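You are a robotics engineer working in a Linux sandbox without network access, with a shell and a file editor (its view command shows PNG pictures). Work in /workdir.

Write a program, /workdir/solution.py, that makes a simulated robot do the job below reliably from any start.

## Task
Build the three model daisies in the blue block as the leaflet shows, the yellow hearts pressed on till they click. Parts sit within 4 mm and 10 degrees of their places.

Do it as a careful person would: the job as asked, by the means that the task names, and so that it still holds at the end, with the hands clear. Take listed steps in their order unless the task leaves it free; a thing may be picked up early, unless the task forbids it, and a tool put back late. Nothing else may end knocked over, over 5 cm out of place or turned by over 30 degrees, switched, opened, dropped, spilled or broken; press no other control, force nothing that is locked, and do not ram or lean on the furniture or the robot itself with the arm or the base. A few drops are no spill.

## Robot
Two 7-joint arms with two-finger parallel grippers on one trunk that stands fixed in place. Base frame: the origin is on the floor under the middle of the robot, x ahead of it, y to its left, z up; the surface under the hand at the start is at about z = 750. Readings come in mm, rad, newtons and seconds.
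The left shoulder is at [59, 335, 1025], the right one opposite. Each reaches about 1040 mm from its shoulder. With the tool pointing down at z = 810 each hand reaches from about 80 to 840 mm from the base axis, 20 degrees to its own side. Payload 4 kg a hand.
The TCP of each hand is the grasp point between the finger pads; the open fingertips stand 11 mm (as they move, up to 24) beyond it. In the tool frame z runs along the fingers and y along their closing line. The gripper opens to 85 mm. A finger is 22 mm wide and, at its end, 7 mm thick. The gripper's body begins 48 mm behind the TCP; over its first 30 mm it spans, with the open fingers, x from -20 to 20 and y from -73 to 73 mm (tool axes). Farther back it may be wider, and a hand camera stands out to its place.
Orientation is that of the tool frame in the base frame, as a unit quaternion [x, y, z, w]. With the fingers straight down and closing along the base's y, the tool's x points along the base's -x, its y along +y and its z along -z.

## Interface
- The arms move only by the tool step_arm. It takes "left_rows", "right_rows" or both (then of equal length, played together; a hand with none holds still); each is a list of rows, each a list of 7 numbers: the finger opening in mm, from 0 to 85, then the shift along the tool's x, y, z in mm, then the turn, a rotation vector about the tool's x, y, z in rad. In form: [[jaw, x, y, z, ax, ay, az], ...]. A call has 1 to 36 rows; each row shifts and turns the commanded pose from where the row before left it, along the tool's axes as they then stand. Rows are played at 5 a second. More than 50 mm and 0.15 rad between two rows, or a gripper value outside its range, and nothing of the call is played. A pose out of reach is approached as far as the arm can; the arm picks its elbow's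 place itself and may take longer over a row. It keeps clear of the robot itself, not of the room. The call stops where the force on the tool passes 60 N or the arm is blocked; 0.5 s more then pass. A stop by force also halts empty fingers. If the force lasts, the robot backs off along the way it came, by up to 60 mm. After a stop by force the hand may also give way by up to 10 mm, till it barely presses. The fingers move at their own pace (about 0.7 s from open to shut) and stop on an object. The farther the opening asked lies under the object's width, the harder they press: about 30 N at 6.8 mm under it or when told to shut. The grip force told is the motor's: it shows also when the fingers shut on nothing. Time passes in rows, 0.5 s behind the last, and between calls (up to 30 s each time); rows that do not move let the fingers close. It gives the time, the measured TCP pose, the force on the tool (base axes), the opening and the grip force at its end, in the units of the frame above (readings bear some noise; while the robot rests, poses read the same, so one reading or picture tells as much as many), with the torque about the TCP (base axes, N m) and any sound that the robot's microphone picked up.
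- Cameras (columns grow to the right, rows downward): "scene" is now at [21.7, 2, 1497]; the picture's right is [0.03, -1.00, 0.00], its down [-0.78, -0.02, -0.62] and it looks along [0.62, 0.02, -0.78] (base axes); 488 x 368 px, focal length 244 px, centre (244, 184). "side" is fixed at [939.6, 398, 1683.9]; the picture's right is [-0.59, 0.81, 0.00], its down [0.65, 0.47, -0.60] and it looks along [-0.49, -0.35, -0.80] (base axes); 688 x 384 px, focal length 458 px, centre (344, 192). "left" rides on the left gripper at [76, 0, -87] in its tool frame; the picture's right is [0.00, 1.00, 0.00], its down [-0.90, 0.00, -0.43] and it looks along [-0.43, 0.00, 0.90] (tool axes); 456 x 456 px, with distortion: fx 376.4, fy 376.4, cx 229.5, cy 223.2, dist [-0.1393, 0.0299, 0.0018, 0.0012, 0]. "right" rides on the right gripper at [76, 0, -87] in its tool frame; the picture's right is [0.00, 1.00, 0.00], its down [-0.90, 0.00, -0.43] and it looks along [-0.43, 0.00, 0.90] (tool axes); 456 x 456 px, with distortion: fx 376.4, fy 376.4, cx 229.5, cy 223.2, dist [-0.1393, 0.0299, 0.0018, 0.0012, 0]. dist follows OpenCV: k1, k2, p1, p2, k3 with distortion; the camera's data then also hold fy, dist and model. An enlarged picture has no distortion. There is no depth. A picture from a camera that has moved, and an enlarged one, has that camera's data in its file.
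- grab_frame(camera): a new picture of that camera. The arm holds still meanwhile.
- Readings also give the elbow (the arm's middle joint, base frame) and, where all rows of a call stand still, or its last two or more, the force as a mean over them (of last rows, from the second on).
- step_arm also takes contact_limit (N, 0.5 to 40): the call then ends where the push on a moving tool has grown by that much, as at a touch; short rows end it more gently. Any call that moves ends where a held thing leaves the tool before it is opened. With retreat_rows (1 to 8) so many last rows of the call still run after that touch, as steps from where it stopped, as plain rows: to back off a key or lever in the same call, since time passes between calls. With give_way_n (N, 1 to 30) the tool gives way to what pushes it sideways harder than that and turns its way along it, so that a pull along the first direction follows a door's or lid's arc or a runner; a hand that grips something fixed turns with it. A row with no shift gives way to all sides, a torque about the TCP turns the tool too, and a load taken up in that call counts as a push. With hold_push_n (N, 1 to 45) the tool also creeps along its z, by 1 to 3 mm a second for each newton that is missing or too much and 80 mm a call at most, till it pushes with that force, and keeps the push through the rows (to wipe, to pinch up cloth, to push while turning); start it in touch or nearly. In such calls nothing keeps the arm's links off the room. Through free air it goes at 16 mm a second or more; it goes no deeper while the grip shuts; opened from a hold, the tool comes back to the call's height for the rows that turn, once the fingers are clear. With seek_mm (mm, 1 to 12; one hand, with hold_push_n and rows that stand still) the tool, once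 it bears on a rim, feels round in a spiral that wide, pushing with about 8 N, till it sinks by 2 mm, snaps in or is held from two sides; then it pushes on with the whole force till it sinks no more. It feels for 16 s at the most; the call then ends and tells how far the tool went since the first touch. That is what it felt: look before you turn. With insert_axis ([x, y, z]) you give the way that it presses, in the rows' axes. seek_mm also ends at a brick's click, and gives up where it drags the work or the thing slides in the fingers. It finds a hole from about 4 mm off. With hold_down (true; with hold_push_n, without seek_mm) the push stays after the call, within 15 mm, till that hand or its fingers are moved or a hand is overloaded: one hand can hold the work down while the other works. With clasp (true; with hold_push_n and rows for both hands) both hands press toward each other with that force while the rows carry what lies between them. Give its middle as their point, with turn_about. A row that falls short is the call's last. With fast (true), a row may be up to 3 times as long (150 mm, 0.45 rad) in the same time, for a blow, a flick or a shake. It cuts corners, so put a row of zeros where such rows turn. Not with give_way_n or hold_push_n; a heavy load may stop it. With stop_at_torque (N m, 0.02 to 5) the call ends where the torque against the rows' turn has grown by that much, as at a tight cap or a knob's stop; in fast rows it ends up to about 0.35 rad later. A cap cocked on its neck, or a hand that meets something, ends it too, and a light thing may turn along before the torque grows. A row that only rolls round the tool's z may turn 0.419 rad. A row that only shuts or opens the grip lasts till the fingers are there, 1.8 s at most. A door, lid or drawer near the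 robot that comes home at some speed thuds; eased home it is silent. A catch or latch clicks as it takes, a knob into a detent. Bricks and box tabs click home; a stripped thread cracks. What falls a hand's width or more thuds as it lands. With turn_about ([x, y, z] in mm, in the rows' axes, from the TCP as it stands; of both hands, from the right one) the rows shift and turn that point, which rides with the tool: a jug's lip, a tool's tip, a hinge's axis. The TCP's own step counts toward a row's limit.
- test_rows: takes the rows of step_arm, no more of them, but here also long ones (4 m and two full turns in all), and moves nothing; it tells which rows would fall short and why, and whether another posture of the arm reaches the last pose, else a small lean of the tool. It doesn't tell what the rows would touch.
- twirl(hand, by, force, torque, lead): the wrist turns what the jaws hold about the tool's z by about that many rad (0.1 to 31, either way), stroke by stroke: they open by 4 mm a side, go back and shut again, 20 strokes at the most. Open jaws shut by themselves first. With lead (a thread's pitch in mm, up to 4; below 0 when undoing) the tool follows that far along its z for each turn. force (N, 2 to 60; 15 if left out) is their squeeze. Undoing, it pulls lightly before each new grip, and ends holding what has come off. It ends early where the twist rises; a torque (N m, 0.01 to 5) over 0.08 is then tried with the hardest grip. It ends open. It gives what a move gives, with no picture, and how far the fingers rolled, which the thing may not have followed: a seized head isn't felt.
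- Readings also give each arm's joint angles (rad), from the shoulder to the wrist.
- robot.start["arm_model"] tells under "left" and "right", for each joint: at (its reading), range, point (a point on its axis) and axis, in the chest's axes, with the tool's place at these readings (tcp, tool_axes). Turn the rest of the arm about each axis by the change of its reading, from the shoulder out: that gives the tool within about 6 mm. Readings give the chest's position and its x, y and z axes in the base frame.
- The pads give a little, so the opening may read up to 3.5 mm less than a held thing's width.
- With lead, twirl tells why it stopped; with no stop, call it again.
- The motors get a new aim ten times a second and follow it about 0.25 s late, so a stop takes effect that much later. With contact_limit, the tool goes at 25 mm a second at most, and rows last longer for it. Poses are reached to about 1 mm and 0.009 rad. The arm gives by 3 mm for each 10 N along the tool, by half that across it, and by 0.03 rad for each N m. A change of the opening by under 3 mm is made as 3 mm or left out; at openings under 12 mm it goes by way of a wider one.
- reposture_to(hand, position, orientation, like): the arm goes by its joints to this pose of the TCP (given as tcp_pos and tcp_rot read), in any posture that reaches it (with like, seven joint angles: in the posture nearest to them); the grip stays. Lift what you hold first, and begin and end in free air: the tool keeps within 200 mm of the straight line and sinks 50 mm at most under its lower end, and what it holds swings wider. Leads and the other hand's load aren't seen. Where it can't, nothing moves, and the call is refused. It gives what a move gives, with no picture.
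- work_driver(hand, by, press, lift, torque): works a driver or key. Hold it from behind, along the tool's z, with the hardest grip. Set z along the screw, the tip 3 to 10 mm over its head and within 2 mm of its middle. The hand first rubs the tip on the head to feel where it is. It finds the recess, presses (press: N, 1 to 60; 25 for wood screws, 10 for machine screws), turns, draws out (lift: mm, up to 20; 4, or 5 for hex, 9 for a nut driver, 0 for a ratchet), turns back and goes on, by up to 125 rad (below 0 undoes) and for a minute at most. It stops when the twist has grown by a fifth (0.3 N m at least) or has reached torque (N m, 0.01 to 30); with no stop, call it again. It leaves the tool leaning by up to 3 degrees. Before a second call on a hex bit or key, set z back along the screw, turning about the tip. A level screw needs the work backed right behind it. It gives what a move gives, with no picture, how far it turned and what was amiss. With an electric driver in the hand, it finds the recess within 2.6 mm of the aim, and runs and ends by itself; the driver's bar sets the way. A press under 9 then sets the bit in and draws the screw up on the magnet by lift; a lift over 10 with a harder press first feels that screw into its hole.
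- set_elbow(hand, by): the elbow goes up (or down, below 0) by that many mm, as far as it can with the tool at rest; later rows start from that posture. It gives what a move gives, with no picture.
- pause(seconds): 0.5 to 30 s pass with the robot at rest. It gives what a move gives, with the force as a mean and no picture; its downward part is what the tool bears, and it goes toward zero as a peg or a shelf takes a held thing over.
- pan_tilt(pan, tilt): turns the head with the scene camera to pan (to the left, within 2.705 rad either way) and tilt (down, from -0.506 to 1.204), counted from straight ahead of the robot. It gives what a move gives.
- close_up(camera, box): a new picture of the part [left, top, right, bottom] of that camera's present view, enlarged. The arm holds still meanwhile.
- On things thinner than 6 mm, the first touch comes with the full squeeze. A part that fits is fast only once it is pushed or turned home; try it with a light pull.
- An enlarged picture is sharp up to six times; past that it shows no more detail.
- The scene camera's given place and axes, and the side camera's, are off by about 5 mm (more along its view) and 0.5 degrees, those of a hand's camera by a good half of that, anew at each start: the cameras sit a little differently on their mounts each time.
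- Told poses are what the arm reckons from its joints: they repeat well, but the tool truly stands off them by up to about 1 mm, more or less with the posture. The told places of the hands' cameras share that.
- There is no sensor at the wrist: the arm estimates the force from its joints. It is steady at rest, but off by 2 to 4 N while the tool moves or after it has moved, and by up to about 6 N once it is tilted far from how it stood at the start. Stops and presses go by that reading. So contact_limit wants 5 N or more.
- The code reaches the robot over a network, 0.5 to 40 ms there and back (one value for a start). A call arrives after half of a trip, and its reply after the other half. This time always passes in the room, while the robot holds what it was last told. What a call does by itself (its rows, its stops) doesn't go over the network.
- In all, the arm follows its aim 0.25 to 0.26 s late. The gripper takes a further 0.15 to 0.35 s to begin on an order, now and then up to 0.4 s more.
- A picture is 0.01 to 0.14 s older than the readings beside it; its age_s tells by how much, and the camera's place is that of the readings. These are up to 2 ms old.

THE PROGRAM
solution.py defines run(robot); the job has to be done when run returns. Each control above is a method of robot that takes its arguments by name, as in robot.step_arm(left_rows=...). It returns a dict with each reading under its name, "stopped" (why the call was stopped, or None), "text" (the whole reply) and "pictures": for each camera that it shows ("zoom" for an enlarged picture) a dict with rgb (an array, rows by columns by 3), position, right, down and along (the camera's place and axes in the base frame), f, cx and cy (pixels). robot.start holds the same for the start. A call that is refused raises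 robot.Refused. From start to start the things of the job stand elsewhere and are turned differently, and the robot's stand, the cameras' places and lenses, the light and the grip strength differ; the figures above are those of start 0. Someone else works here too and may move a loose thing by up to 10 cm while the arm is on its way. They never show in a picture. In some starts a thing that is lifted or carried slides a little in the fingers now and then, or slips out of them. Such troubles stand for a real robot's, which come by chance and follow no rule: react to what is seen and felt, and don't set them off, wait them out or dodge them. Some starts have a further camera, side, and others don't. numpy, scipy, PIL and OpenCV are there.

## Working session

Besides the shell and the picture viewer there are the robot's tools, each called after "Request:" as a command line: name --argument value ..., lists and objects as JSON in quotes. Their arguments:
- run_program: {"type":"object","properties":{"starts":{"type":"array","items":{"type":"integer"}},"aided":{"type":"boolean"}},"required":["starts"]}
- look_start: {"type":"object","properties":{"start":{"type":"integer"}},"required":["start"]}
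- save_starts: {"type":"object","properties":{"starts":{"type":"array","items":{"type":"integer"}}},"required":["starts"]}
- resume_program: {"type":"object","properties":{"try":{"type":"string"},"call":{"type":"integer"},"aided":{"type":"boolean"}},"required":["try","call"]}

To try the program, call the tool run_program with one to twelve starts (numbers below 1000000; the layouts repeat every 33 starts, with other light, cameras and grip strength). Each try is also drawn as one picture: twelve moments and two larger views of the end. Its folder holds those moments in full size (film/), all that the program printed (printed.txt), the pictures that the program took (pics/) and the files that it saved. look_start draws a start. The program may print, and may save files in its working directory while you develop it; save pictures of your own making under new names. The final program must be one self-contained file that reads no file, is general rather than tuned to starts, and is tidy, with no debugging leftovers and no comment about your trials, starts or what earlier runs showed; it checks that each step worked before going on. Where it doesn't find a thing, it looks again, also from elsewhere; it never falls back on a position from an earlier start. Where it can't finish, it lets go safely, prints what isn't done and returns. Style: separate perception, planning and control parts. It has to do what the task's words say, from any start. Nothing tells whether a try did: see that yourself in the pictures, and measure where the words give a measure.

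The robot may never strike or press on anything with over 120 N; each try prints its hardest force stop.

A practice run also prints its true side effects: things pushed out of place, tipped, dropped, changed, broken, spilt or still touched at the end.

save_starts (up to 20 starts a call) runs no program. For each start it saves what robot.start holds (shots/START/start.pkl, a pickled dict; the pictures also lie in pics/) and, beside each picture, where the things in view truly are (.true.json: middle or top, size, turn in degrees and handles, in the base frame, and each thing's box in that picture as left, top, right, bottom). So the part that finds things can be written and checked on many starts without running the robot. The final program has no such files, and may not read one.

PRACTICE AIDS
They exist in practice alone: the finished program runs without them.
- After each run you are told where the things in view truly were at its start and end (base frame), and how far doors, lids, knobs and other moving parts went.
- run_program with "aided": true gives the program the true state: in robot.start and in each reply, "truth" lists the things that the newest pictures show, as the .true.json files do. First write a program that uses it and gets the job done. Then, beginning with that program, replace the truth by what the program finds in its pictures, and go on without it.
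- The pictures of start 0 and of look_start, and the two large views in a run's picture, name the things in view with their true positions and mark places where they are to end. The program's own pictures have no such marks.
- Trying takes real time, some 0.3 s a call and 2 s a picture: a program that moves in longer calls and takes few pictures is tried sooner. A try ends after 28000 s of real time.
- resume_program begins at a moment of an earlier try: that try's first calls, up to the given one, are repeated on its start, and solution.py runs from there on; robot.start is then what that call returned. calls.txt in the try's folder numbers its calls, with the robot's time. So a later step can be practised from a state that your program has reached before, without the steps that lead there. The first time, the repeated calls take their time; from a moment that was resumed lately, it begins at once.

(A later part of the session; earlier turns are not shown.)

```bash
cd /workdir; cat src/05_shapes.py src/10_view.py
```

```text
# ======================================================================================================
# The kit
# ======================================================================================================

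HOLE_DEPTH = 27.5
PETALS = 24
LEAN = 0.042            # a stem has play in its hole and leans by up to this slope


def lathe(*profile, sides=36):
    """The corners of a convex turned solid, from (radius, z) pairs."""
    return np.array([r * heading(a) + z * UP for r, z in profile for a in np.arange(sides) * 360 / sides])


def balls(points, radius):
    """Obstacles are kept as balls: rows of x, y, z and radius."""
    points = np.reshape(points, (-1, 3))
    return np.c_[points, np.full(len(points), float(radius))]


def rod(a, b, radius):
    """Balls along a line."""
    count = int(np.linalg.norm(np.subtract(b, a)) / max(3.0, 0.6 * radius)) + 2
    return balls(np.linspace(a, b, count), radius)


@dataclass(eq=False)
class Shape:
    """A kind of thing, made up of convex solids."""
    name: str
    colour: str
    solids: list
    width: float = 0.0                          # between the pads
    bands: tuple = ()                           # stretches of the axis that the pads may hold
    seat: float = 0.0                           # how far its underside ends under the stem's tip
    marks: tuple = ()                           # dark patches on it: their corners, and the way that they face
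    screens: tuple = ()                         # solids that hide its outline or have its colour
    finger_floor: float = -np.inf               # the fingers must stay this far over its underside
    ragged: float = 0.0                         # how far its true outline strays from that of the solids
    swell: float = 0.4                          # how much wider or narrower it may look
    is_round: bool = True
    leeway: float = 6.0                         # it may be let go within this height of its seat
    catch: float = 1.2                          # it finds its way onto its place from this far aside
    is_soft: bool = False                       # it would squash in a firm grip, so it is held lightly
    topple: float = 0.0                         # let go on the board, it falls upright from a tilt under this

    def __post_init__(self):
        self.points = np.vstack(self.solids)
        self.bounds = (self.points.min(0), self.points.max(0))
        self.height = self.bounds[1][2]
        self.radius = np.linalg.norm(self.points[:, :2], axis=1).max()
        self.middle = UP * self.height / 2
        self.entry = self.seat or HOLE_DEPTH    # how far it slides from where it first meets its place


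def mouths(radius, height):
    return (lathe((radius, height)), UP), (lathe((radius + 0.3, 0)), -UP)


def wing_solids():
    """Both wings of a leaf pair, in short slices; each rib is distance from the hub's axis, half width, z."""
    ribs = [(6, 3.2, 2.8), (10, 3.9, 5.2), (13.4, 6.4, 6.9), (17, 6.0, 7.9), (20.7, 8.1, 8.2), (24, 6.2, 7.9),
            (27.9, 7.7, 6.8), (31, 4.8, 5.3), (35, 4.2, 3.1), (37.2, 1.0, 1.6)]
    sections = [grid([x], (-w, w), (z - 0.5, z + 0.5)) for x, w, z in ribs]
    return [np.vstack(pair) * (side, 1, 1) for side in (1, -1) for pair in zip(sections, sections[1:])]


def stem_shape(size, length):
    shoulder, collar = length - CALYX.seat, length - LEAF.seat
    solids = [lathe((2.0, 0), (3.5, 2), (3.5, shoulder), sides=24),
              lathe((3.5, collar - 6.5), (6, collar - 2), (6, collar), sides=24),
              lathe((2, shoulder), (2, length - 2), (1.1, length), sides=24)]
    spots = [spot for spot in (length - 60, length - 139) if 60 < spot < 125]
    stem = Shape(f"{size} stem", "green", solids, 7.0, tuple((spot - 14, spot + 14) for spot in spots),
                 leeway=13.0, catch=3.5)
    stem.middle = UP * shoulder / 2
    return stem


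LEAF = Shape("leaf pair", "green", [lathe((7, 0), (7, 14))] + wing_solids(), 14.0, ((0.5, 14),), 81.0,
             mouths(3.9, 14), is_round=False, catch=2.5, topple=74)
CALYX = Shape("calyx", "green", [lathe((7.2, 0), (8.9, 2), (8.9, 11))], 17.8, ((2, 11),), 26.0,
              mouths(2.3, 11), topple=38)
RING = Shape("petal ring", "white", [lathe((28.7, 1), (28.7, 2.5)), lathe((6.5, 0), (6.5, 12))], 13.0, ((3, 12),),
             15.0, mouths(2.3, 12), finger_floor=4.3, ragged=1.8, is_soft=True, topple=74)
HELD_RING = replace(RING, marks=((lathe((6.2, 12)), UP),))      # in the hand's shadow its hub is dark
UPTURNED_RING = replace(RING, width=57.0, bands=((-6, 9),), finger_floor=-np.inf, is_soft=False)     # held by its rim
HEART = Shape("heart", "yellow", [lathe((11, 0), (11, 10.5), (9.7, 13), (6.5, 15), (0, 16))], 22.0, ((0, 11),),
              11.0, ((lathe((7.7, 0)), -UP),), finger_floor=1.5, catch=2.0, topple=42)
FITTINGS = (LEAF, CALYX, RING, HEART)           # in the leaflet's order
STEMS = (stem_shape("short", 141), stem_shape("tall", 211), stem_shape("medium", 176))
HOLES = (80.0, 0.0, -80.0)                      # along the block, from its left end: one for each of STEMS
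BLOCK = Shape("block", "blue", [np.vstack([grid((-118 + a, 118 - a), (-42 + b, 42 - b), (c, 34 - c))
                                           for a, b, c in ((0, 3, 3), (3, 0, 3), (3, 3, 0), (1.3, 1.3, 1.3))])],
              marks=[(lathe((6.0, 34)) + (along, 0, 0), UP) for along in HOLES], swell=1.5, is_round=False)
BOARD = Shape("board", "yellow", [grid((-350, 350), (-260, 260), (0, BOARD_Z - TABLE_Z))], is_round=False)
LEAFLET_LEAN = make_pose(turn((1, 0, 0), 27))
LEAFLET = Shape("leaflet", "white", [carry(LEAFLET_LEAN, grid((-213, 213), (-1, 0), (0, 290)))])
REST_HEIGHT, REST_PLACES = 16.0, (36, 114)      # a stem lies this high over the board, on rests this far from its tip


@dataclass(eq=False)
class Part:
    shape: Shape
    pose: np.ndarray

    @property
    def middle(self):
        return carry(self.pose, self.shape.middle)

    @property
    def tilt(self):
        return angle_between(self.pose[:3, 2], UP)

    @property
    def lowest(self):
        return carry(self.pose, self.shape.points)[:, 2].min()

    @property
    def balls(self):
        shape = self.shape
        if shape in STEMS:
            collar = shape.height - LEAF.seat - 4
            local = [rod(3.5 * UP, (shape.height - CALYX.seat - 2) * UP, 3.5), balls(collar * UP, 5),
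                     rod((shape.height - CALYX.seat) * UP, (shape.height - 2) * UP, 2)]
        elif shape is BLOCK:
            local = [balls(grid(span(-114, 114, 7), span(-38, 38, 7), [30]), 4)]
        elif shape is LEAFLET:
            props = [(x, y, z) for x, y, z in grid((-165, 165), span(-140, -35, 25), span(15, 215, 25)) if z < -2 * y - 45]
            local = [balls(carry(LEAFLET_LEAN, grid(span(-209, 209, 11), [-4], span(4, 286, 11))), 7), balls(props, 20)]
        elif shape in (RING, UPTURNED_RING):
            local = [balls(lathe(*((r, 1) for r in (10, 15, 20, 25, 29))), 2), balls(5.5 * UP, 6.5)]
        elif shape is LEAF:
            local = [balls(shape.points, 0.5)]
        else:
            local = [balls(lathe((shape.radius - 3, 3), (shape.radius - 3, shape.height - 3), sides=10), 3)]
        local = np.vstack(local)
        return np.c_[carry(self.pose, local[:, :3]), local[:, 3]]


def swollen(solids, margin):
    return [(solid[:, None] + margin * np.vstack([np.eye(3), -np.eye(3)])).reshape(-1, 3) for solid in solids]


def rest_balls(stem):
    """The two rests under a lying stem."""
    frames = [make_pose(turn(UP, azimuth(stem.pose[:3, 2])), (*carry(stem.pose, (stem.shape.height - d) * UP)[:2], BOARD_Z))
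              for d in REST_PLACES]
    return np.vstack([balls(carry(frame, grid((-2, 2), (-10, -5, 5, 10), (8, 15))), 3) for frame in frames])


@dataclass(eq=False)
class Daisy:
    """One of the three flowers: its hole and the parts that it has so far, the stem first."""
    stem: Shape
    along: float
    parts: list = field(default_factory=list)
    has_clicked: bool = False
    is_in_doubt: bool = False                   # a hand has been at it since it was last looked over

    @property
    def missing(self):
        return ((self.stem,) + FITTINGS)[len(self.parts):]

    @property
    def is_done(self):
        return self.has_clicked and not self.missing and not self.is_in_doubt

    @property
    def pivot(self):
        """The point about which the stem leans in its hole."""
        return carry(self.parts[0].pose, HOLE_DEPTH / 2 * UP)

    @property
    def overhang(self):
        """How far the stem's tip stands off the hole's axis."""
        return np.linalg.norm((carry(self.parts[0].pose, self.stem.height * UP) - self.pivot)[:2])

    def seat(self, shape):
        """The pose of a fitting that sits in its place, but for its turn about the stem."""
        return self.parts[0].pose @ make_pose(None, (self.stem.height - shape.seat) * UP)

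    def leaning(self, foot, point):
        """The move that takes the stem's foot to one place and leans it through another."""
        pose = self.parts[0].pose
        return make_pose(swing(pose[:3, 2], point - foot) @ pose[:3, :3], foot) @ inverse(pose)

    def leanings(self, foot, step):
        """Moves to all the leans that the stem may have, with its tip a step apart."""
        tips = grid(*[span(-LEAN * self.stem.height, LEAN * self.stem.height, step)] * 2, [self.stem.height])
        return [self.leaning(foot, foot + tip) for tip in tips]

    def move(self, change):
        for part in self.parts:
            part.pose = change @ part.pose


class Scene:
    """What is known of the things on the table."""

    def __init__(self):
        self.block = self.board = self.leaflet = None
        self.loose = []
        self.daisies = [Daisy(stem, along) for stem, along in zip(STEMS, HOLES)]
        self.fixtures = {"stand": np.vstack([rod((60, side * 330, 740), (60, side * 330, 1000), 62) for side in (1, -1)]
                                            + [rod((0, 0, 740), (0, 0, 1560), 60)])}

    def hole(self, daisy):
        """The pose of a stem that stands in the daisy's hole."""
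        return self.block.pose @ make_pose(None, (daisy.along, 0, BLOCK.height - HOLE_DEPTH))

    def foot(self, daisy):
        return self.hole(daisy)[:3, 3]

    def place(self, daisy, shape):
        """The pose of a part that sits in its place; a leaf pair lies along the block."""
        if shape is daisy.stem:
            return self.hole(daisy)
        seat = daisy.seat(shape)
        return make_pose(swing(UP, seat[:3, 2]) @ self.block.pose[:3, :3], seat[:3, 3])

    def surplus(self, shape):
        """How many more of these parts lie loose than the daisies lack."""
        return sum(part.shape is shape for part in self.loose) - sum(shape in daisy.missing for daisy in self.daisies)

    def leaf_turn(self, pose):
        """By how many degrees a leaf pair is turned from the block's length."""
        return (azimuth(pose[:3, 0]) - azimuth(self.block.pose[:3, 0]) + 90) % 180 - 90

    def move_block(self, pose):
        self.block = self.block or Part(BLOCK, pose)
        for daisy in self.daisies:
            daisy.move(pose @ inverse(self.block.pose))
        self.block.pose = pose

    def remove(self, part):
        for parts in [self.loose] + [daisy.parts for daisy in self.daisies]:
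            if part in parts:
                parts.remove(part)

    @property
    def standing(self):
        """The block, what is built in it, and the leaflet."""
        things = [self.block, self.leaflet] + [part for daisy in self.daisies for part in daisy.parts]
        return [thing for thing in things if thing is not None]

    def obstacles(self, without=()):
        return np.vstack([t.balls for t in self.standing + self.loose if t not in without] + list(self.fixtures.values()))


# ======================================================================================================
# Perception: pictures, and fitting a shape to their edges
# ======================================================================================================

COLOURS = {     # from the logarithms of red, green and blue: a measure that is high on the thing, and a clear step in it
    "green": (lambda r, g, b: np.minimum(g - r, g - b), 0.2),
    "yellow": (lambda r, g, b: r - b, 0.35),
    "blue": (lambda r, g, b: b - r, 0.2),
    "white": (lambda r, g, b: b, 0.15),
    "dark": (lambda r, g, b: -g, 0.3),
}


class View:
    """An undistorted picture with its camera. Hidden marks the pixels that the hand itself takes up."""

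    def __init__(self, picture, camera=None):
        self.rgb = np.asarray(picture["rgb"])
        self.f = picture["f"]
        self.centre = np.array([picture["cx"], picture["cy"]]) - 0.5
        told = make_pose(np.column_stack([picture[k] for k in ("right", "down", "along")]), picture["position"])
        self.camera = told if camera is None else camera
        self.hidden = np.zeros(self.rgb.shape[:2], np.uint8)
        self._layers = {}

    def layer(self, colour):
        if colour not in self._layers:
            logs = np.log(cv2.GaussianBlur(self.rgb.astype(np.float32), (0, 0), 0.9) + 7)
            self._layers[colour] = COLOURS[colour][0](*logs.transpose(2, 0, 1))
        return self._layers[colour]

    def scale(self, points):
        """Pixels for each mm at these points."""
        return self.f / np.maximum((np.asarray(points) - self.camera[:3, 3]) @ self.camera[:3, 2], 5.0)

    def project(self, points):
        return self.centre + self.scale(points)[..., None] * ((np.asarray(points) - self.camera[:3, 3]) @ self.camera[:3, :2])

    def rays(self, pixels):
        offsets = (np.asarray(pixels, float) - self.centre) / self.f
        return offsets @ self.camera[:3, :2].T + self.camera[:3, 2]

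    def on_plane(self, pixels, z):
        rays = self.rays(pixels)
        return self.camera[:3, 3] + rays * (z - self.camera[2, 3]) / np.minimum(rays[..., 2:], -0.02)

    def cover(self, solids):
        """The mask of convex solids."""
        mask = np.zeros_like(self.hidden)
        for solid in solids:
            cv2.fillConvexPoly(mask, cv2.convexHull(np.int32(self.project(solid) * 8)), 1, shift=3)
        return mask


def sample(image, pixels, outside=None):
    """Values of an image at pixels in an array of shape (rows, columns, 2)."""
    border = cv2.BORDER_REPLICATE if outside is None else cv2.BORDER_CONSTANT
    return cv2.remap(image, np.float32(pixels), None, cv2.INTER_LINEAR, borderMode=border, borderValue=outside or 0)


def along_polygon(view, corners, spacing):
    """Points along a convex polygon in space, a spacing in pixels apart, and its outward normals in the picture."""
    pixels = view.project(corners)
    order = cv2.convexHull(np.float32(pixels), returnPoints=False)[:, 0]
    order = np.r_[order, order[0]]
    sides = np.diff(pixels[order], axis=0)
    lengths = np.linalg.norm(sides, axis=1) + 1e-9
    marks = np.r_[0, np.cumsum(lengths)]
    places = np.arange(spacing / 2, marks[-1], max(spacing, marks[-1] / 3000))
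    index = np.searchsorted(marks, places) - 1
    share = ((places - marks[index]) / lengths[index])[:, None]
    points = (1 - share) * corners[order[index]] + share * corners[order[index + 1]]
    return points, (sides[:, ::-1] * (1, -1) / lengths[:, None])[index]


def expected_edges(shape, pose, view, spacing=4.0):
    """The edges that a shape should show in a view: points, outward normals, the colour within, how ragged."""
    solids = [carry(pose, solid) for solid in shape.solids]
    points, normals = map(np.vstack, zip(*(along_polygon(view, solid, spacing) for solid in solids)))
    covered = view.cover(solids + [carry(pose, screen) for screen in shape.screens])
    edges = [(points, normals, shape.colour, shape.ragged, covered | view.hidden)]
    for corners, facing in shape.marks:
        if unit(view.camera[:3, 3] - carry(pose, corners.mean(0))) @ pose[:3, :3] @ facing > 0.3:
            edges.append((*along_polygon(view, carry(pose, corners), spacing / 2), "dark", 0.0, view.hidden))
    for points, normals, colour, slack, blocked in edges:
        if len(points):
            free = sample(blocked, [view.project(points) + 2.5 * normals], outside=1)[0] == 0
            if free.any():
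                yield points[free], normals[free], colour, slack


def find_edges(view, points, normals, colour, reach):
    """For each expected edge point: how many mm farther out the edge truly is, and how clear it is (0 to 1)."""
    scale = view.scale(points)[:, None]
    step = max(0.75, reach * np.median(scale) / 16)
    count, gap = int(np.ceil(reach * np.median(scale) / step)) + 1, max(1, round(2 / step))
    offsets = np.arange(-count - gap, count + gap + 1) * step
    pixels = view.project(points)[:, None] + offsets[:, None] * normals[:, None]
    profile, hidden = sample(view.layer(colour), pixels), sample(view.hidden, pixels, outside=1)
    fall = (profile[:, :-2 * gap] - profile[:, 2 * gap:]) * ((hidden[:, :-2 * gap] | hidden[:, 2 * gap:]) == 0)
    offsets = offsets[gap:-gap]
    peaks = fall[:, 1:-1] * (fall[:, 1:-1] >= np.maximum(fall[:, :-2], fall[:, 2:]))
    rows, best = np.arange(len(points)), 1 + np.argmax(peaks * (1 - 0.5 * (offsets[1:-1] / offsets[-1]) ** 2), axis=1)
    before, peak, after = (fall[rows, best + k] for k in (-1, 0, 1))
    nudge = np.clip((after - before) / np.maximum(2 * (2 * peak - before - after), 1e-6), -0.5, 0.5)
    clarity = np.clip(1.3 * peak / COLOURS[colour][1] - 0.3, 0, 1) * (peak >= np.maximum(before, after))
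    return (offsets[best] + nudge * step) / scale[:, 0], clarity


def freedom(turns=(), shifts=()):
    """The ways in which a pose may give: axes with degrees, and directions with mm, that it is likely to be off by."""
    return np.array([np.r_[unit(axis) * np.radians(size), 0, 0, 0] for axis, size in turns]
                    + [np.r_[0, 0, 0, unit(way) * size] for way, size in shifts]).T


def fit(sights, pose, pivot, ways, reaches):
    """Move a thing from a first pose till its edges lie on those seen, which are sought within each reach in turn.

    Sights are pairs of a shape and a view. Blur and gloss let each outline seem a little too wide or too narrow,
    so its swell is fitted along with the pose.
    """
    amounts, fitted = np.zeros(ways.shape[1]), pose
    for reach in np.repeat(reaches, 2):
        slopes, swells, misses, clarities, slacks = [], [], [], [], []
        for shape, view in sights:
            for points, normals, colour, slack in expected_edges(shape, fitted, view):
                miss, clarity = find_edges(view, points, normals, colour, reach + 1.5 * slack)
                aside = ((view.project(points) - view.centre) * normals).sum(1, keepdims=True) / view.f
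                push = normals @ view.camera[:3, :2].T - aside * view.camera[:3, 2]
                slopes.append(np.c_[np.cross(points - pivot - ways[3:] @ amounts, push), push] @ ways)
                swells.append(np.full((len(miss), 1), shape.swell))
                misses.append(miss)
                clarities.append(clarity)
                slacks.append(np.full(len(miss), slack))
        if not slopes:
            break
        slopes, misses, clarities, slacks = map(np.concatenate, (slopes, misses, clarities, slacks))
        slopes, so_far = np.c_[slopes, block_diag(*swells)], np.r_[amounts, np.zeros(len(swells))]
        change = np.zeros_like(so_far)
        for strictness in (1.0, 0.5, 0.3):
            left = (misses - slopes @ change) / (strictness * reach + slacks)
            weights = clarities / (1 + left ** 2) ** 2 / (0.7 + slacks) ** 2
            change = np.linalg.solve(slopes.T @ (weights[:, None] * slopes) + np.eye(len(so_far)),
                                     slopes.T @ (weights * misses) - so_far)
        amounts = amounts + change[:len(amounts)]
        fitted = moved(turned(pose, Rotation.from_rotvec(ways[:3] @ amounts).as_matrix(), pivot), ways[3:] @ amounts)
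    return fitted


def support(sights, pose):
    """How well the views bear out a pose: about the share of its outline that is seen, more if its marks show too.

    The ends of a long thing count as much as its sides, and a short stretch of outline for less than a long one.
    """
    outlines, marks = [], []
    for shape, view in sights:
        tolerance = max(0.7, shape.swell)
        for points, normals, colour, slack in expected_edges(shape, pose, view):
            miss, clarity = find_edges(view, points, normals, colour, 1.5 * (tolerance + slack))
            miss = miss - np.clip(np.median(miss), -shape.swell, shape.swell)
            agreement = clarity * np.exp(-(miss / (tolerance + 1.7 * slack)) ** 2)
            if colour == "dark":
                marks.append(agreement.mean())
            else:
                seen = np.linalg.det(normals.T @ (agreement[:, None] * normals) + 0.5 * np.eye(2))
                expected = np.linalg.det(normals.T @ normals + 1.5 * np.eye(2))
                outlines.append(np.sqrt(seen / expected) * min(1.0, len(miss) / (0.5 * len(miss) + 25)))
    if not outlines:
        return 0.0
    return np.prod(outlines) ** (1 / len(outlines)) + 0.25 * np.sum(np.array(marks) - 0.2) / len(sights)


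def best_fit(sights, poses, middle, ways, reaches, keep=3):
    """The best fit from several first poses, and its support. Middle is the point of the thing that it turns about."""
    for stage in (reaches[:-1], reaches[-1:]):
        poses = [fit(sights, pose, carry(pose, middle), ways, stage) for pose in poses]
        poses = sorted(poses, key=lambda pose: -support(sights, pose))[:keep]
    return poses[0], support(sights, poses[0])
```

```bash
cd /workdir; cat src/15_survey.py src/30_plan.py
```

```text
# ======================================================================================================
# Perception: what lies where on the table
# ======================================================================================================

WORK_AREA = np.array([[130.0, -620.0], [900.0, 620.0]])


class Overhead:
    """Views laid out on a plane just over the board, one pixel to the mm; rows run along x, columns along y."""

    def __init__(self, views, area, masked=()):
        self.corner = np.r_[np.round(area[0]), BOARD_Z + 4]
        points = self.corner + np.stack([*np.indices(np.int32(area[1] - area[0])), np.zeros(np.int32(area[1] - area[0]))], 2)
        rgb, inset = np.full(points.shape, 120, np.uint8), np.zeros(points.shape[:2])
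        for view in views:
            pixels = view.project(points)
            hidden = cv2.dilate(view.cover(masked) | view.hidden, np.ones((7, 7)))
            margin = np.minimum(pixels, np.array(hidden.shape[::-1]) - 1 - pixels).min(2) * (sample(hidden, pixels) == 0)
            smooth = cv2.GaussianBlur(view.rgb, (0, 0), 0.35 * max(1.0, view.scale(points.mean((0, 1)))))
            rgb[margin > inset] = sample(smooth, pixels)[margin > inset]
            inset = np.maximum(inset, margin)
        self.seen = inset > 0
        self.red, self.green, self.blue = np.log(cv2.GaussianBlur(rgb.astype(np.float32), (0, 0), 0.7) + 7).transpose(2, 0, 1)

    def blobs(self, mask, least_area, opening=2):
        """The connected patches of a mask as arrays of points, the largest first."""
        mask = cv2.morphologyEx(np.uint8(mask & self.seen), cv2.MORPH_OPEN, np.ones((opening, opening)))
        count, labels, stats, _ = cv2.connectedComponentsWithStats(mask)
        large = sorted((i for i in range(1, count) if stats[i, 4] >= least_area), key=lambda i: -stats[i, 4])
        return [self.corner + np.pad(np.argwhere(labels == i), ((0, 0), (0, 1))) for i in large]


def bounding_box(points):
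    """The tightest rectangle round points on a level: its pose, with x along it, its length and its width."""
    centre, (length, width), angle = cv2.minAreaRect(np.float32(points[:, :2]))
    if length < width:
        length, width, angle = width, length, angle + 90
    return make_pose(turn(UP, angle % 180), (*centre, points[0, 2])), length, width


def slide_into_place(part, views, reaches, give=12.0, twist=5.0):
    """Fit a thing that stands flat."""
    ways = freedom([(UP, twist)], [((1, 0, 0), give), ((0, 1, 0), give)])
    part.pose = fit([(part.shape, view) for view in views], part.pose, part.middle, ways, reaches)


def spot_block(overhead, views):
    blueness = overhead.blue - overhead.red
    for least in (0.2, 0.1, 0.3):
        for blob in overhead.blobs((blueness > least) & (overhead.blue > overhead.green), 9000, 5):
            pose, length, width = bounding_box(blob)
            if 220 < length < 275 and 70 < width < 125:
                sight = unit(pose[:3, 3] - views[0].camera[:3, 3])
                block = Part(BLOCK, make_pose(pose[:3, :3], pose[:3, 3] + sight * 16 / sight[2]))
                block.pose[2, 3] = BOARD_Z
                slide_into_place(block, views, (12, 6, 3))
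                return block
    return None


def spot_board(overhead, views, block):
    """The wooden board round the block."""
    warmth = overhead.red - overhead.blue
    row, column = np.int32(block.middle - overhead.corner)[:2]
    around = warmth[max(0, row - 150):row + 30, max(0, column - 230):column + 230]
    wood = np.percentile(around, 60)
    for blob in overhead.blobs((warmth > wood - 0.2) & (warmth < wood + 0.5), 40000, 9):
        if np.linalg.norm(blob - block.middle, axis=1).min() < 110:
            mask = np.zeros(warmth.shape, np.uint8)
            mask[tuple(np.int32(blob - overhead.corner).T[:2])] = 1
            pose, _, width = bounding_box(np.vstack(overhead.blobs(mask > 0, 1, 35) or [blob]))
            middle = carry(pose, (0, width / 2 - BOARD.bounds[1][1], 0))        # the leaflet hides the far edge
            board = Part(BOARD, make_pose(pose[:3, :3], (*middle[:2], TABLE_Z)))
            slide_into_place(board, views, (20, 10, 5), give=20)
            return board, wood
    return None, wood


def spot_leaflet(overhead, views, board, wood):
    """The leaflet, by its foot: the largest pale patch on the board."""
    pale = (np.abs(overhead.red - overhead.blue - wood + 0.45) < 0.22) & overhead.seen
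    points = carry(inverse(board.pose), overhead.corner + np.pad(np.argwhere(pale), ((0, 0), (0, 1))))
    pale[pale] = np.all(np.abs(points[:, :2]) < BOARD.bounds[1][:2] - 12, axis=1)
    blobs = overhead.blobs(cv2.morphologyEx(np.uint8(pale), cv2.MORPH_CLOSE, np.ones((9, 9))) > 0, 6000, 5)
    if not blobs:
        return None
    along, back = carry(inverse(board.pose), blobs[0])[:, :2].T * [[1], [-1]]
    rows = np.round(back - back.min()).astype(int)
    foot = back.min() + np.argmax(np.bincount(rows) > 150)
    ends = np.percentile(along[(back > foot) & (back < foot + 15)], (0, 100))
    leaflet = Part(LEAFLET, board.pose @ make_pose(None, (ends.mean(), -foot, BOARD_Z - TABLE_Z)))
    slide_into_place(leaflet, views, (10, 5, 3))
    return leaflet


def lying(shape, middle, yaw):
    """A part as it most likely lies: a stem on its rests, anything else upright."""
    rotation = turn(UP, yaw) @ turn((0, 1, 0), 90 if shape in STEMS else 0)
    height = REST_HEIGHT if shape in STEMS else shape.height / 2
    return Part(shape, make_pose(rotation, (*middle[:2], BOARD_Z + height) - rotation @ shape.middle))


def stem_in(blob, axis, eye):
    """The stem whose shaft, without the thin peg, makes this blob."""
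    along = (blob - blob.mean(0)) @ axis
    widths = np.convolve(np.bincount(np.int32(along - along.min())), np.ones(5), "same")
    ends = along.min() + np.flatnonzero(widths > 0.68 * np.median(widths))[[0, -1]]
    middle = blob.mean(0) + ends.mean() * axis
    nearer = (BOARD_Z + REST_HEIGHT - middle[2]) / (eye[2] - middle[2])
    shape = min(STEMS, key=lambda stem: abs(stem.height - CALYX.seat - np.ptp(ends) * (1 - nearer)))
    return lying(shape, middle + nearer * (eye - middle), azimuth(axis))


def spot_coloured(overhead, eye):
    """The green and yellow parts on an overhead map that was seen from the place eye."""
    red, green, blue = overhead.red, overhead.green, overhead.blue
    parts = []
    for blob in overhead.blobs(np.minimum(green - red, green - blue) > 0.2, 70):
        pose, length, width = bounding_box(blob)
        axis = np.linalg.svd(blob - blob.mean(0), full_matrices=False)[2][0]
        if length > 100 and len(blob) < 11.5 * length:
            parts.append(stem_in(blob, axis, eye))
        elif length > 38 and len(blob) > 250:
            parts.append(lying(LEAF, blob.mean(0), azimuth(axis)))
        elif length <= 38 and width > 8:
            parts.append(lying(CALYX, pose[:3, 3], 0))
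    for blob in overhead.blobs((green - blue > 0.9) & (red > green), 130, 4):
        if len(blob) < 1300:
            parts.append(lying(HEART, blob.mean(0), 0))
    return parts


def spot_rings(overhead):
    """Evenly pale discs with the lines of petals in them, the clearest first."""
    rows, columns = np.indices((81, 81)) - 40
    radius, sector = np.hypot(rows, columns), np.int32(np.arctan2(rows, columns) % (2 * np.pi) / (np.pi / 4))

    def mean(image, where):
        return cv2.filter2D(np.float32(image), -1, np.float32(where / where.sum()))

    def sectors(inner, outer):
        return np.array([mean(overhead.blue, (radius > inner) & (radius < outer) & (sector == k)) for k in range(8)])

    steps = np.sort(mean(overhead.blue, radius < 20) - sectors(33, 38), axis=0)
    grain = mean(np.abs(overhead.blue - cv2.GaussianBlur(overhead.blue, (0, 0), 2.5)), radius < 17)
    tint = mean(np.abs(overhead.red - overhead.blue) + np.abs(overhead.red - overhead.green), radius < 20)
    score = np.minimum(steps[1] + 0.5 * steps[2:5].mean(0), 20 * grain)
    score *= (tint < 0.42) & (mean(overhead.seen, radius < 22) > 0.97)
    ranking = score + steps.mean(0) - 2.5 * sectors(14, 24).std(0)
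    ranking = cv2.GaussianBlur(np.float32(ranking), (0, 0), 3) * (score > 0.12)
    parts = []
    while ranking.max() > 0.22 and len(parts) < 5:
        row, column = np.unravel_index(ranking.argmax(), ranking.shape)
        parts.append(lying(RING, overhead.corner + (row, column, 0), 0))
        cv2.circle(ranking, (int(column), int(row)), 42, 0, -1)
    return parts


def spot_parts(views, masked, block):
    """The loose parts, roughly placed. Those that show in front of the block's top lie on it."""
    overhead, eye = Overhead(views, WORK_AREA, masked), np.mean([view.camera[:3, 3] for view in views], axis=0)
    parts = spot_coloured(overhead, eye) + spot_rings(overhead)
    for part in parts:
        rise = (eye - part.middle) * (BLOCK.height + BOARD_Z - part.lowest) / (eye - part.middle)[2]
        if np.all(np.abs(carry(inverse(block.pose), part.middle + rise)[:2]) < BLOCK.bounds[1][:2]):
            part.pose = moved(part.pose, rise)
    return parts


# ======================================================================================================
# Planning: arm postures, clearance, routes
# ======================================================================================================

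ROW_SHIFT, ROW_TURN = 45.0, 0.135
HOME_JOINTS = np.array([0.1, 0.45, -0.1, 1.7, 0.05, 1.0, 0.3])       # the arms mirror each other
PARK_JOINTS = np.array([-0.65, 0.12, 0.0, 1.58, 0.0, 1.44, 0.75])
JOINT_LOW = np.array([-2.2, -0.3, -2.4, 0.25, -2.8, 0.15, -2.95])
JOINT_HIGH = np.array([2.2, 1.9, 2.4, 2.48, 2.8, 2.0, 2.95])
JOINT_SLACK = np.array([0.5, 0.3, 0.5, 0.5, 0.5, 0.35, 0.35])


def to_station(pose):
    """A tool pose as position, lean and twist about the vertical: six numbers that interpolate well."""
    lean = swing(-UP, pose[:3, 2])
    twist = np.radians(azimuth((lean.T @ pose[:3, :3] @ TOOL_DOWN)[:, 0]))
    return np.r_[pose[:3, 3], Rotation.from_matrix(lean).as_rotvec()[:2], twist]


def to_poses(stations):
    flat = np.reshape(stations, (-1, 6))
    rotation = Rotation.from_rotvec(np.c_[flat[:, 3:5], np.zeros(len(flat))]) * Rotation.from_rotvec(flat[:, 5:] * UP)
    poses = np.tile(np.eye(4), (len(flat), 1, 1))
    poses[:, :3, :3] = rotation.as_matrix() @ TOOL_DOWN
    poses[:, :3, 3] = flat[:, :3]
    return poses.reshape(np.shape(stations)[:-1] + (4, 4))


def near_twist(station, twist):
    """The same station, its twist counted so that it lies nearest to the given one."""
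    return np.r_[station[:5], twist + (station[5] - twist + np.pi) % (2 * np.pi) - np.pi]


def leg_rows(corners, shift=ROW_SHIFT):
    """How many rows each leg of a route takes, not rounded."""
    legs = np.diff(corners, axis=0)
    return np.maximum(np.linalg.norm(legs[:, :3], axis=1) / shift, np.linalg.norm(legs[:, 3:], axis=1) / ROW_TURN)


def along_route(corners, shift=ROW_SHIFT, share=1.0):
    """Stations one row (or a share of a row) apart, without the first corner."""
    counts = np.maximum(1, np.ceil(leg_rows(corners, shift) / share).astype(int))
    return np.vstack([np.linspace(a, b, n + 1)[1:] for a, b, n in zip(corners, corners[1:], counts)])


def evenly(corners, count):
    marks = np.r_[0, np.cumsum(leg_rows(corners) + 1e-6)]
    return np.column_stack([np.interp(np.linspace(0, marks[-1], count + 1)[1:], marks, c) for c in np.transpose(corners)])


class Kinematics:
    """Foresees an arm's postures: it follows the tool with the least joint motion."""

    def __init__(self, start, side):
        model = start["arm_model"][side]
        chest = make_pose(np.transpose(start["chest axes"]), start["chest position"])
        self.zero = np.array(model["at"])
        self.points = carry(chest, model["point"])
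        self.axes = np.array([unit(chest[:3, :3] @ a) for a in model["axis"]])
        self.tool = chest @ make_pose(np.transpose(model["tool_axes"]), model["tcp"])
        self.skews = np.array([np.cross(np.eye(3), a) for a in self.axes])

    def forward(self, joints):
        """Tool poses, joint places and joint axes for a batch of postures."""
        rotation, shift = np.tile(np.eye(3), (len(joints), 1, 1)), np.zeros((len(joints), 3))
        points, axes = [], []
        for angle, point, axis, skew in zip((joints - self.zero).T, self.points, self.axes, self.skews):
            points.append(rotation @ point + shift)
            axes.append(rotation @ axis)
            angle = angle[:, None, None]
            rotation = rotation @ (np.eye(3) + np.sin(angle) * skew + (1 - np.cos(angle)) * (skew @ skew))
            shift = points[-1] - rotation @ point
        poses = np.tile(np.eye(4), (len(joints), 1, 1))
        poses[:, :3, :3], poses[:, :3, 3] = rotation, shift
        return poses @ self.tool, np.stack(points, 1), np.stack(axes, 1)

    def _correct(self, joints, goals):
        poses, points, axes = self.forward(joints)
        jacobian = np.concatenate([np.cross(axes, poses[:, None, :3, 3] - points) / 1000, axes], 2).transpose(0, 2, 1)
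        twist = 0.5 * np.cross(poses[:, :3, :3], goals[:, :3, :3], axis=1).sum(2)
        error = np.c_[(goals[:, :3, 3] - poses[:, :3, 3]) / 1000, twist]
        gram = jacobian @ jacobian.transpose(0, 2, 1) + 2e-5 * np.eye(6)
        change = (jacobian.transpose(0, 2, 1) @ np.linalg.solve(gram, error[..., None]))[..., 0]
        return joints + np.clip(change, -0.5, 0.5), np.linalg.norm(error, axis=1)

    def follow(self, joints, paths):
        """Postures along a batch of pose sequences, and their ease: 1 is comfortable, under 0 out of reach."""
        joints = np.tile(joints, (len(paths), 1))
        postures, ease = [], []
        for goals in paths.transpose(1, 0, 2, 3):
            for _ in range(3):
                joints, miss = self._correct(joints, goals)
            room = (np.minimum(joints - JOINT_LOW, JOINT_HIGH - joints) / JOINT_SLACK).min(1)
            postures.append(joints)
            ease.append(np.where(miss < 0.004, np.minimum(room, 1.0), -1.0))
        return np.stack(postures, 1), np.stack(ease, 1)

    def typical(self, poses):
        """The posture and ease that the arm has at each pose when it comes from its home posture."""
        home = to_station(self.forward(HOME_JOINTS[None])[0][0])
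        goals = np.array([near_twist(to_station(p), home[5]) for p in poses])
        shares = np.linspace(0, 1, 15)[1:, None]
        postures, ease = self.follow(HOME_JOINTS, to_poses(home + shares * (goals - home)[:, None]))
        return postures[:, -1], ease[:, -1]


def finger_boxes(opening):
    """Both fingers as boxes (low corner, high corner) in the tool frame."""
    inner = opening / 2
    short = max(0.0, 57.5 - np.sqrt(57.5 ** 2 - (inner - 5.5) ** 2) - 1.0)
    boxes = [((-PAD_HALF, inner, PAD_BACK), (PAD_HALF, inner + 7.5, PAD_TIP - short)),
             ((-8.5, inner + 7, PAD_BACK), (8.5, inner + 15, 19 - short)),
             ((-19.5, inner, -30), (19.5, inner + 30, PAD_BACK)),
             ((-19.5, min(inner, 8), -50), (19.5, min(inner + 46, 73), -30))]
    return boxes + [((lo[0], -hi[1], lo[2]), (hi[0], -lo[1], hi[2])) for lo, hi in boxes]


HAND_BOXES = [((-20, -70, -80), (20, 70, -48)), ((-36, -45, -140), (36, 45, -98)), ((-20, -55, -100), (20, 55, -80)),
              ((-54, -16, -118), (-28, 16, -80)), ((36, -14, -122), (97, 14, -80)),
              ((30, -47, -163), (78, 47, -136)), ((-42, -42, -350), (42, 42, -140))]
BOX_CORNERS = grid((-1, 1), (-1, 1), (-1, 1))


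class Body:
    """Boxes that ride with the tool: fingers, hand, wrist and what the fingers hold."""

    def __init__(self, boxes, frames=None):
        low, high = np.array(boxes, float).transpose(1, 0, 2)
        frames = [np.eye(4)] * len(boxes) if frames is None else frames
        self.frames = np.array([f @ make_pose(None, c) for f, c in zip(frames, (low + high) / 2)])
        self.halves = (high - low) / 2
        self.corners = np.vstack([carry(f, BOX_CORNERS * h) for f, h in zip(self.frames, self.halves)])

    @classmethod
    def of_hand(cls, opening, load=None, load_pose=None):
        boxes = finger_boxes(opening) + HAND_BOXES
        if load is None:
            return cls(boxes)
        return cls(boxes + [load.bounds], [np.eye(4)] * len(boxes) + [load_pose])

    def gap(self, pose, balls):
        """The least distance to balls (x, y, z, radius) with the tool at a pose."""
        local = carry(inverse(pose), balls[:, :3])
        near = np.all((local > self.corners.min(0) - 90) & (local < self.corners.max(0) + 90), axis=1)
        if not near.any():
            return 40.0
        inside = (local[None, near] - self.frames[:, None, :3, 3]) @ self.frames[:, :3, :3]
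        beyond = np.abs(inside) - self.halves[:, None]
        distance = np.linalg.norm(np.maximum(beyond, 0), axis=2) + np.minimum(beyond.max(2), 0)
        return min(40.0, (distance - balls[near, 3]).min())

    def lowest(self, pose):
        return (self.corners @ pose[2, :3]).min() + pose[2, 3]


def arm_balls(kinematics, joints):
    """An arm with its hand, as an obstacle for the other arm."""
    poses, points, _ = kinematics.forward(np.array([joints]))
    shoulder, elbow, wrist = points[0][[1, 3, 5]]
    hand = [rod(*carry(poses[0], [a, b]), r) for a, b, r in (
        ((0, 0, 15), (0, 0, -20), 32), ((0, -40, -55), (0, 40, -55), 36), ((0, 0, -100), (0, 0, -310), 55),
        ((70, -25, -150), (70, 25, -150), 30), ((76, 0, -100), (40, 0, -110), 28))]
    return np.vstack([rod(shoulder, elbow, 55), rod(elbow, wrist, 52)] + hand)


def forearm_gap(kinematics, postures, obstacles):
    """The least distance of the forearm to the obstacles and the board, over some postures."""
    points = kinematics.forward(postures)[1]
    elbow, wrist = points[:, 3], points[:, 5]
    tall = obstacles[obstacles[:, 2] + obstacles[:, 3] > BOARD_Z + 60]
    link = (wrist - elbow)[:, None]
    offset = tall[None, :, :3] - elbow[:, None]
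    share = np.clip((offset * link).sum(2) / (link ** 2).sum(2), 0, 1)
    gaps = np.linalg.norm(offset - share[..., None] * link, axis=2) - tall[:, 3]
    return min(gaps.min(), np.minimum(elbow, wrist)[:, 2].min() - BOARD_Z - 50) - 52


def detours(start, goal):
    """Batches of routes between two stations, the plain ones first."""
    yield [[start, goal]]
    arches = []
    for height in max(start[2], goal[2]) + np.array([0, 35, 70, 120, 170, 230]):
        over_start, over_goal = np.r_[start[:2], height, start[3:]], np.r_[goal[:2], height, goal[3:]]
        arches += [[start, over_start, goal], [start, over_goal, goal], [start, over_start, over_goal, goal]]
    yield arches
    random = np.random.default_rng(0)
    for reach in (0.6, 1.0, 1.4):
        batch = []
        for _ in range(70):
            shares = np.sort(random.uniform(-0.15, 1.15, random.integers(1, 4)).clip(0, 1))
            vias = start + shares[:, None] * (goal - start)
            vias[:, :5] += reach * random.normal(size=(len(shares), 5)) * [60, 60, 30, 0.25, 0.25]
            vias[:, 2] += reach * random.uniform(0, 130)
            batch.append([start, *vias, goal])
        yield batch


def find_route(kinematics, joints, start, goal, body, obstacles):
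    """Corners of a free route from one tool pose to another that the arm can follow, or None."""
    floor = min(BOARD_Z + 35, body.lowest(start) - 1, body.lowest(goal) - 1)
    start_gap, goal_gap = body.gap(start, obstacles), body.gap(goal, obstacles)
    first = to_station(start)
    last = near_twist(to_station(goal), first[5])
    ends = [last, last - np.r_[np.zeros(5), np.copysign(2 * np.pi, last[5] - first[5])]]
    present_ease = kinematics.follow(joints, start[None, None])[1][0, 0]
    present_gap = forearm_gap(kinematics, joints[None], obstacles)

    def is_free(route):
        for pose in to_poses(along_route(route, share=0.4)):
            wanted = min(18.0, start_gap - 1 + 0.15 * np.linalg.norm(pose[:3, 3] - start[:3, 3]),
                         goal_gap - 1 + 0.15 * np.linalg.norm(pose[:3, 3] - goal[:3, 3]))
            if body.lowest(pose) < floor or body.gap(pose, obstacles) < wanted:
                return False
        return True

    for batches in zip(*(detours(first, end) for end in ends)):
        routes = sorted((np.array(r) for batch in batches for r in batch), key=lambda r: leg_rows(r).sum())
        routes = [r for r in routes if abs(r[-1, 5] - first[5]) < 6.0]
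        count = int(np.clip(leg_rows(routes[-1]).sum() / 1.5, 4, 45))
        postures, ease = kinematics.follow(joints, to_poses(np.array([evenly(r, count) for r in routes])))
        usable = (ease.min(1) > min(0.0, present_ease - 0.05)) & (ease[:, -1] > 0)
        for index in np.flatnonzero(usable):
            if forearm_gap(kinematics, postures[index], obstacles) > min(10, present_gap - 2) and is_free(routes[index]):
                return routes[index]
    return None


def looking_pose(target, yaw, slant, distance, pitch=11.0):
    """The tool pose whose camera sees the target from a distance, looking toward yaw at a slant from straight down.

    The target is seen pitch degrees over the picture's middle, clear of the fingers.
    """
    rotation = hand_rotation(yaw, 25.5 - slant - pitch)
    sight = np.sin(np.radians(slant)) * heading(yaw) - np.cos(np.radians(slant)) * UP
    return make_pose(rotation, target - distance * sight - rotation @ CAMERA_MOUNT[:3, 3])
```

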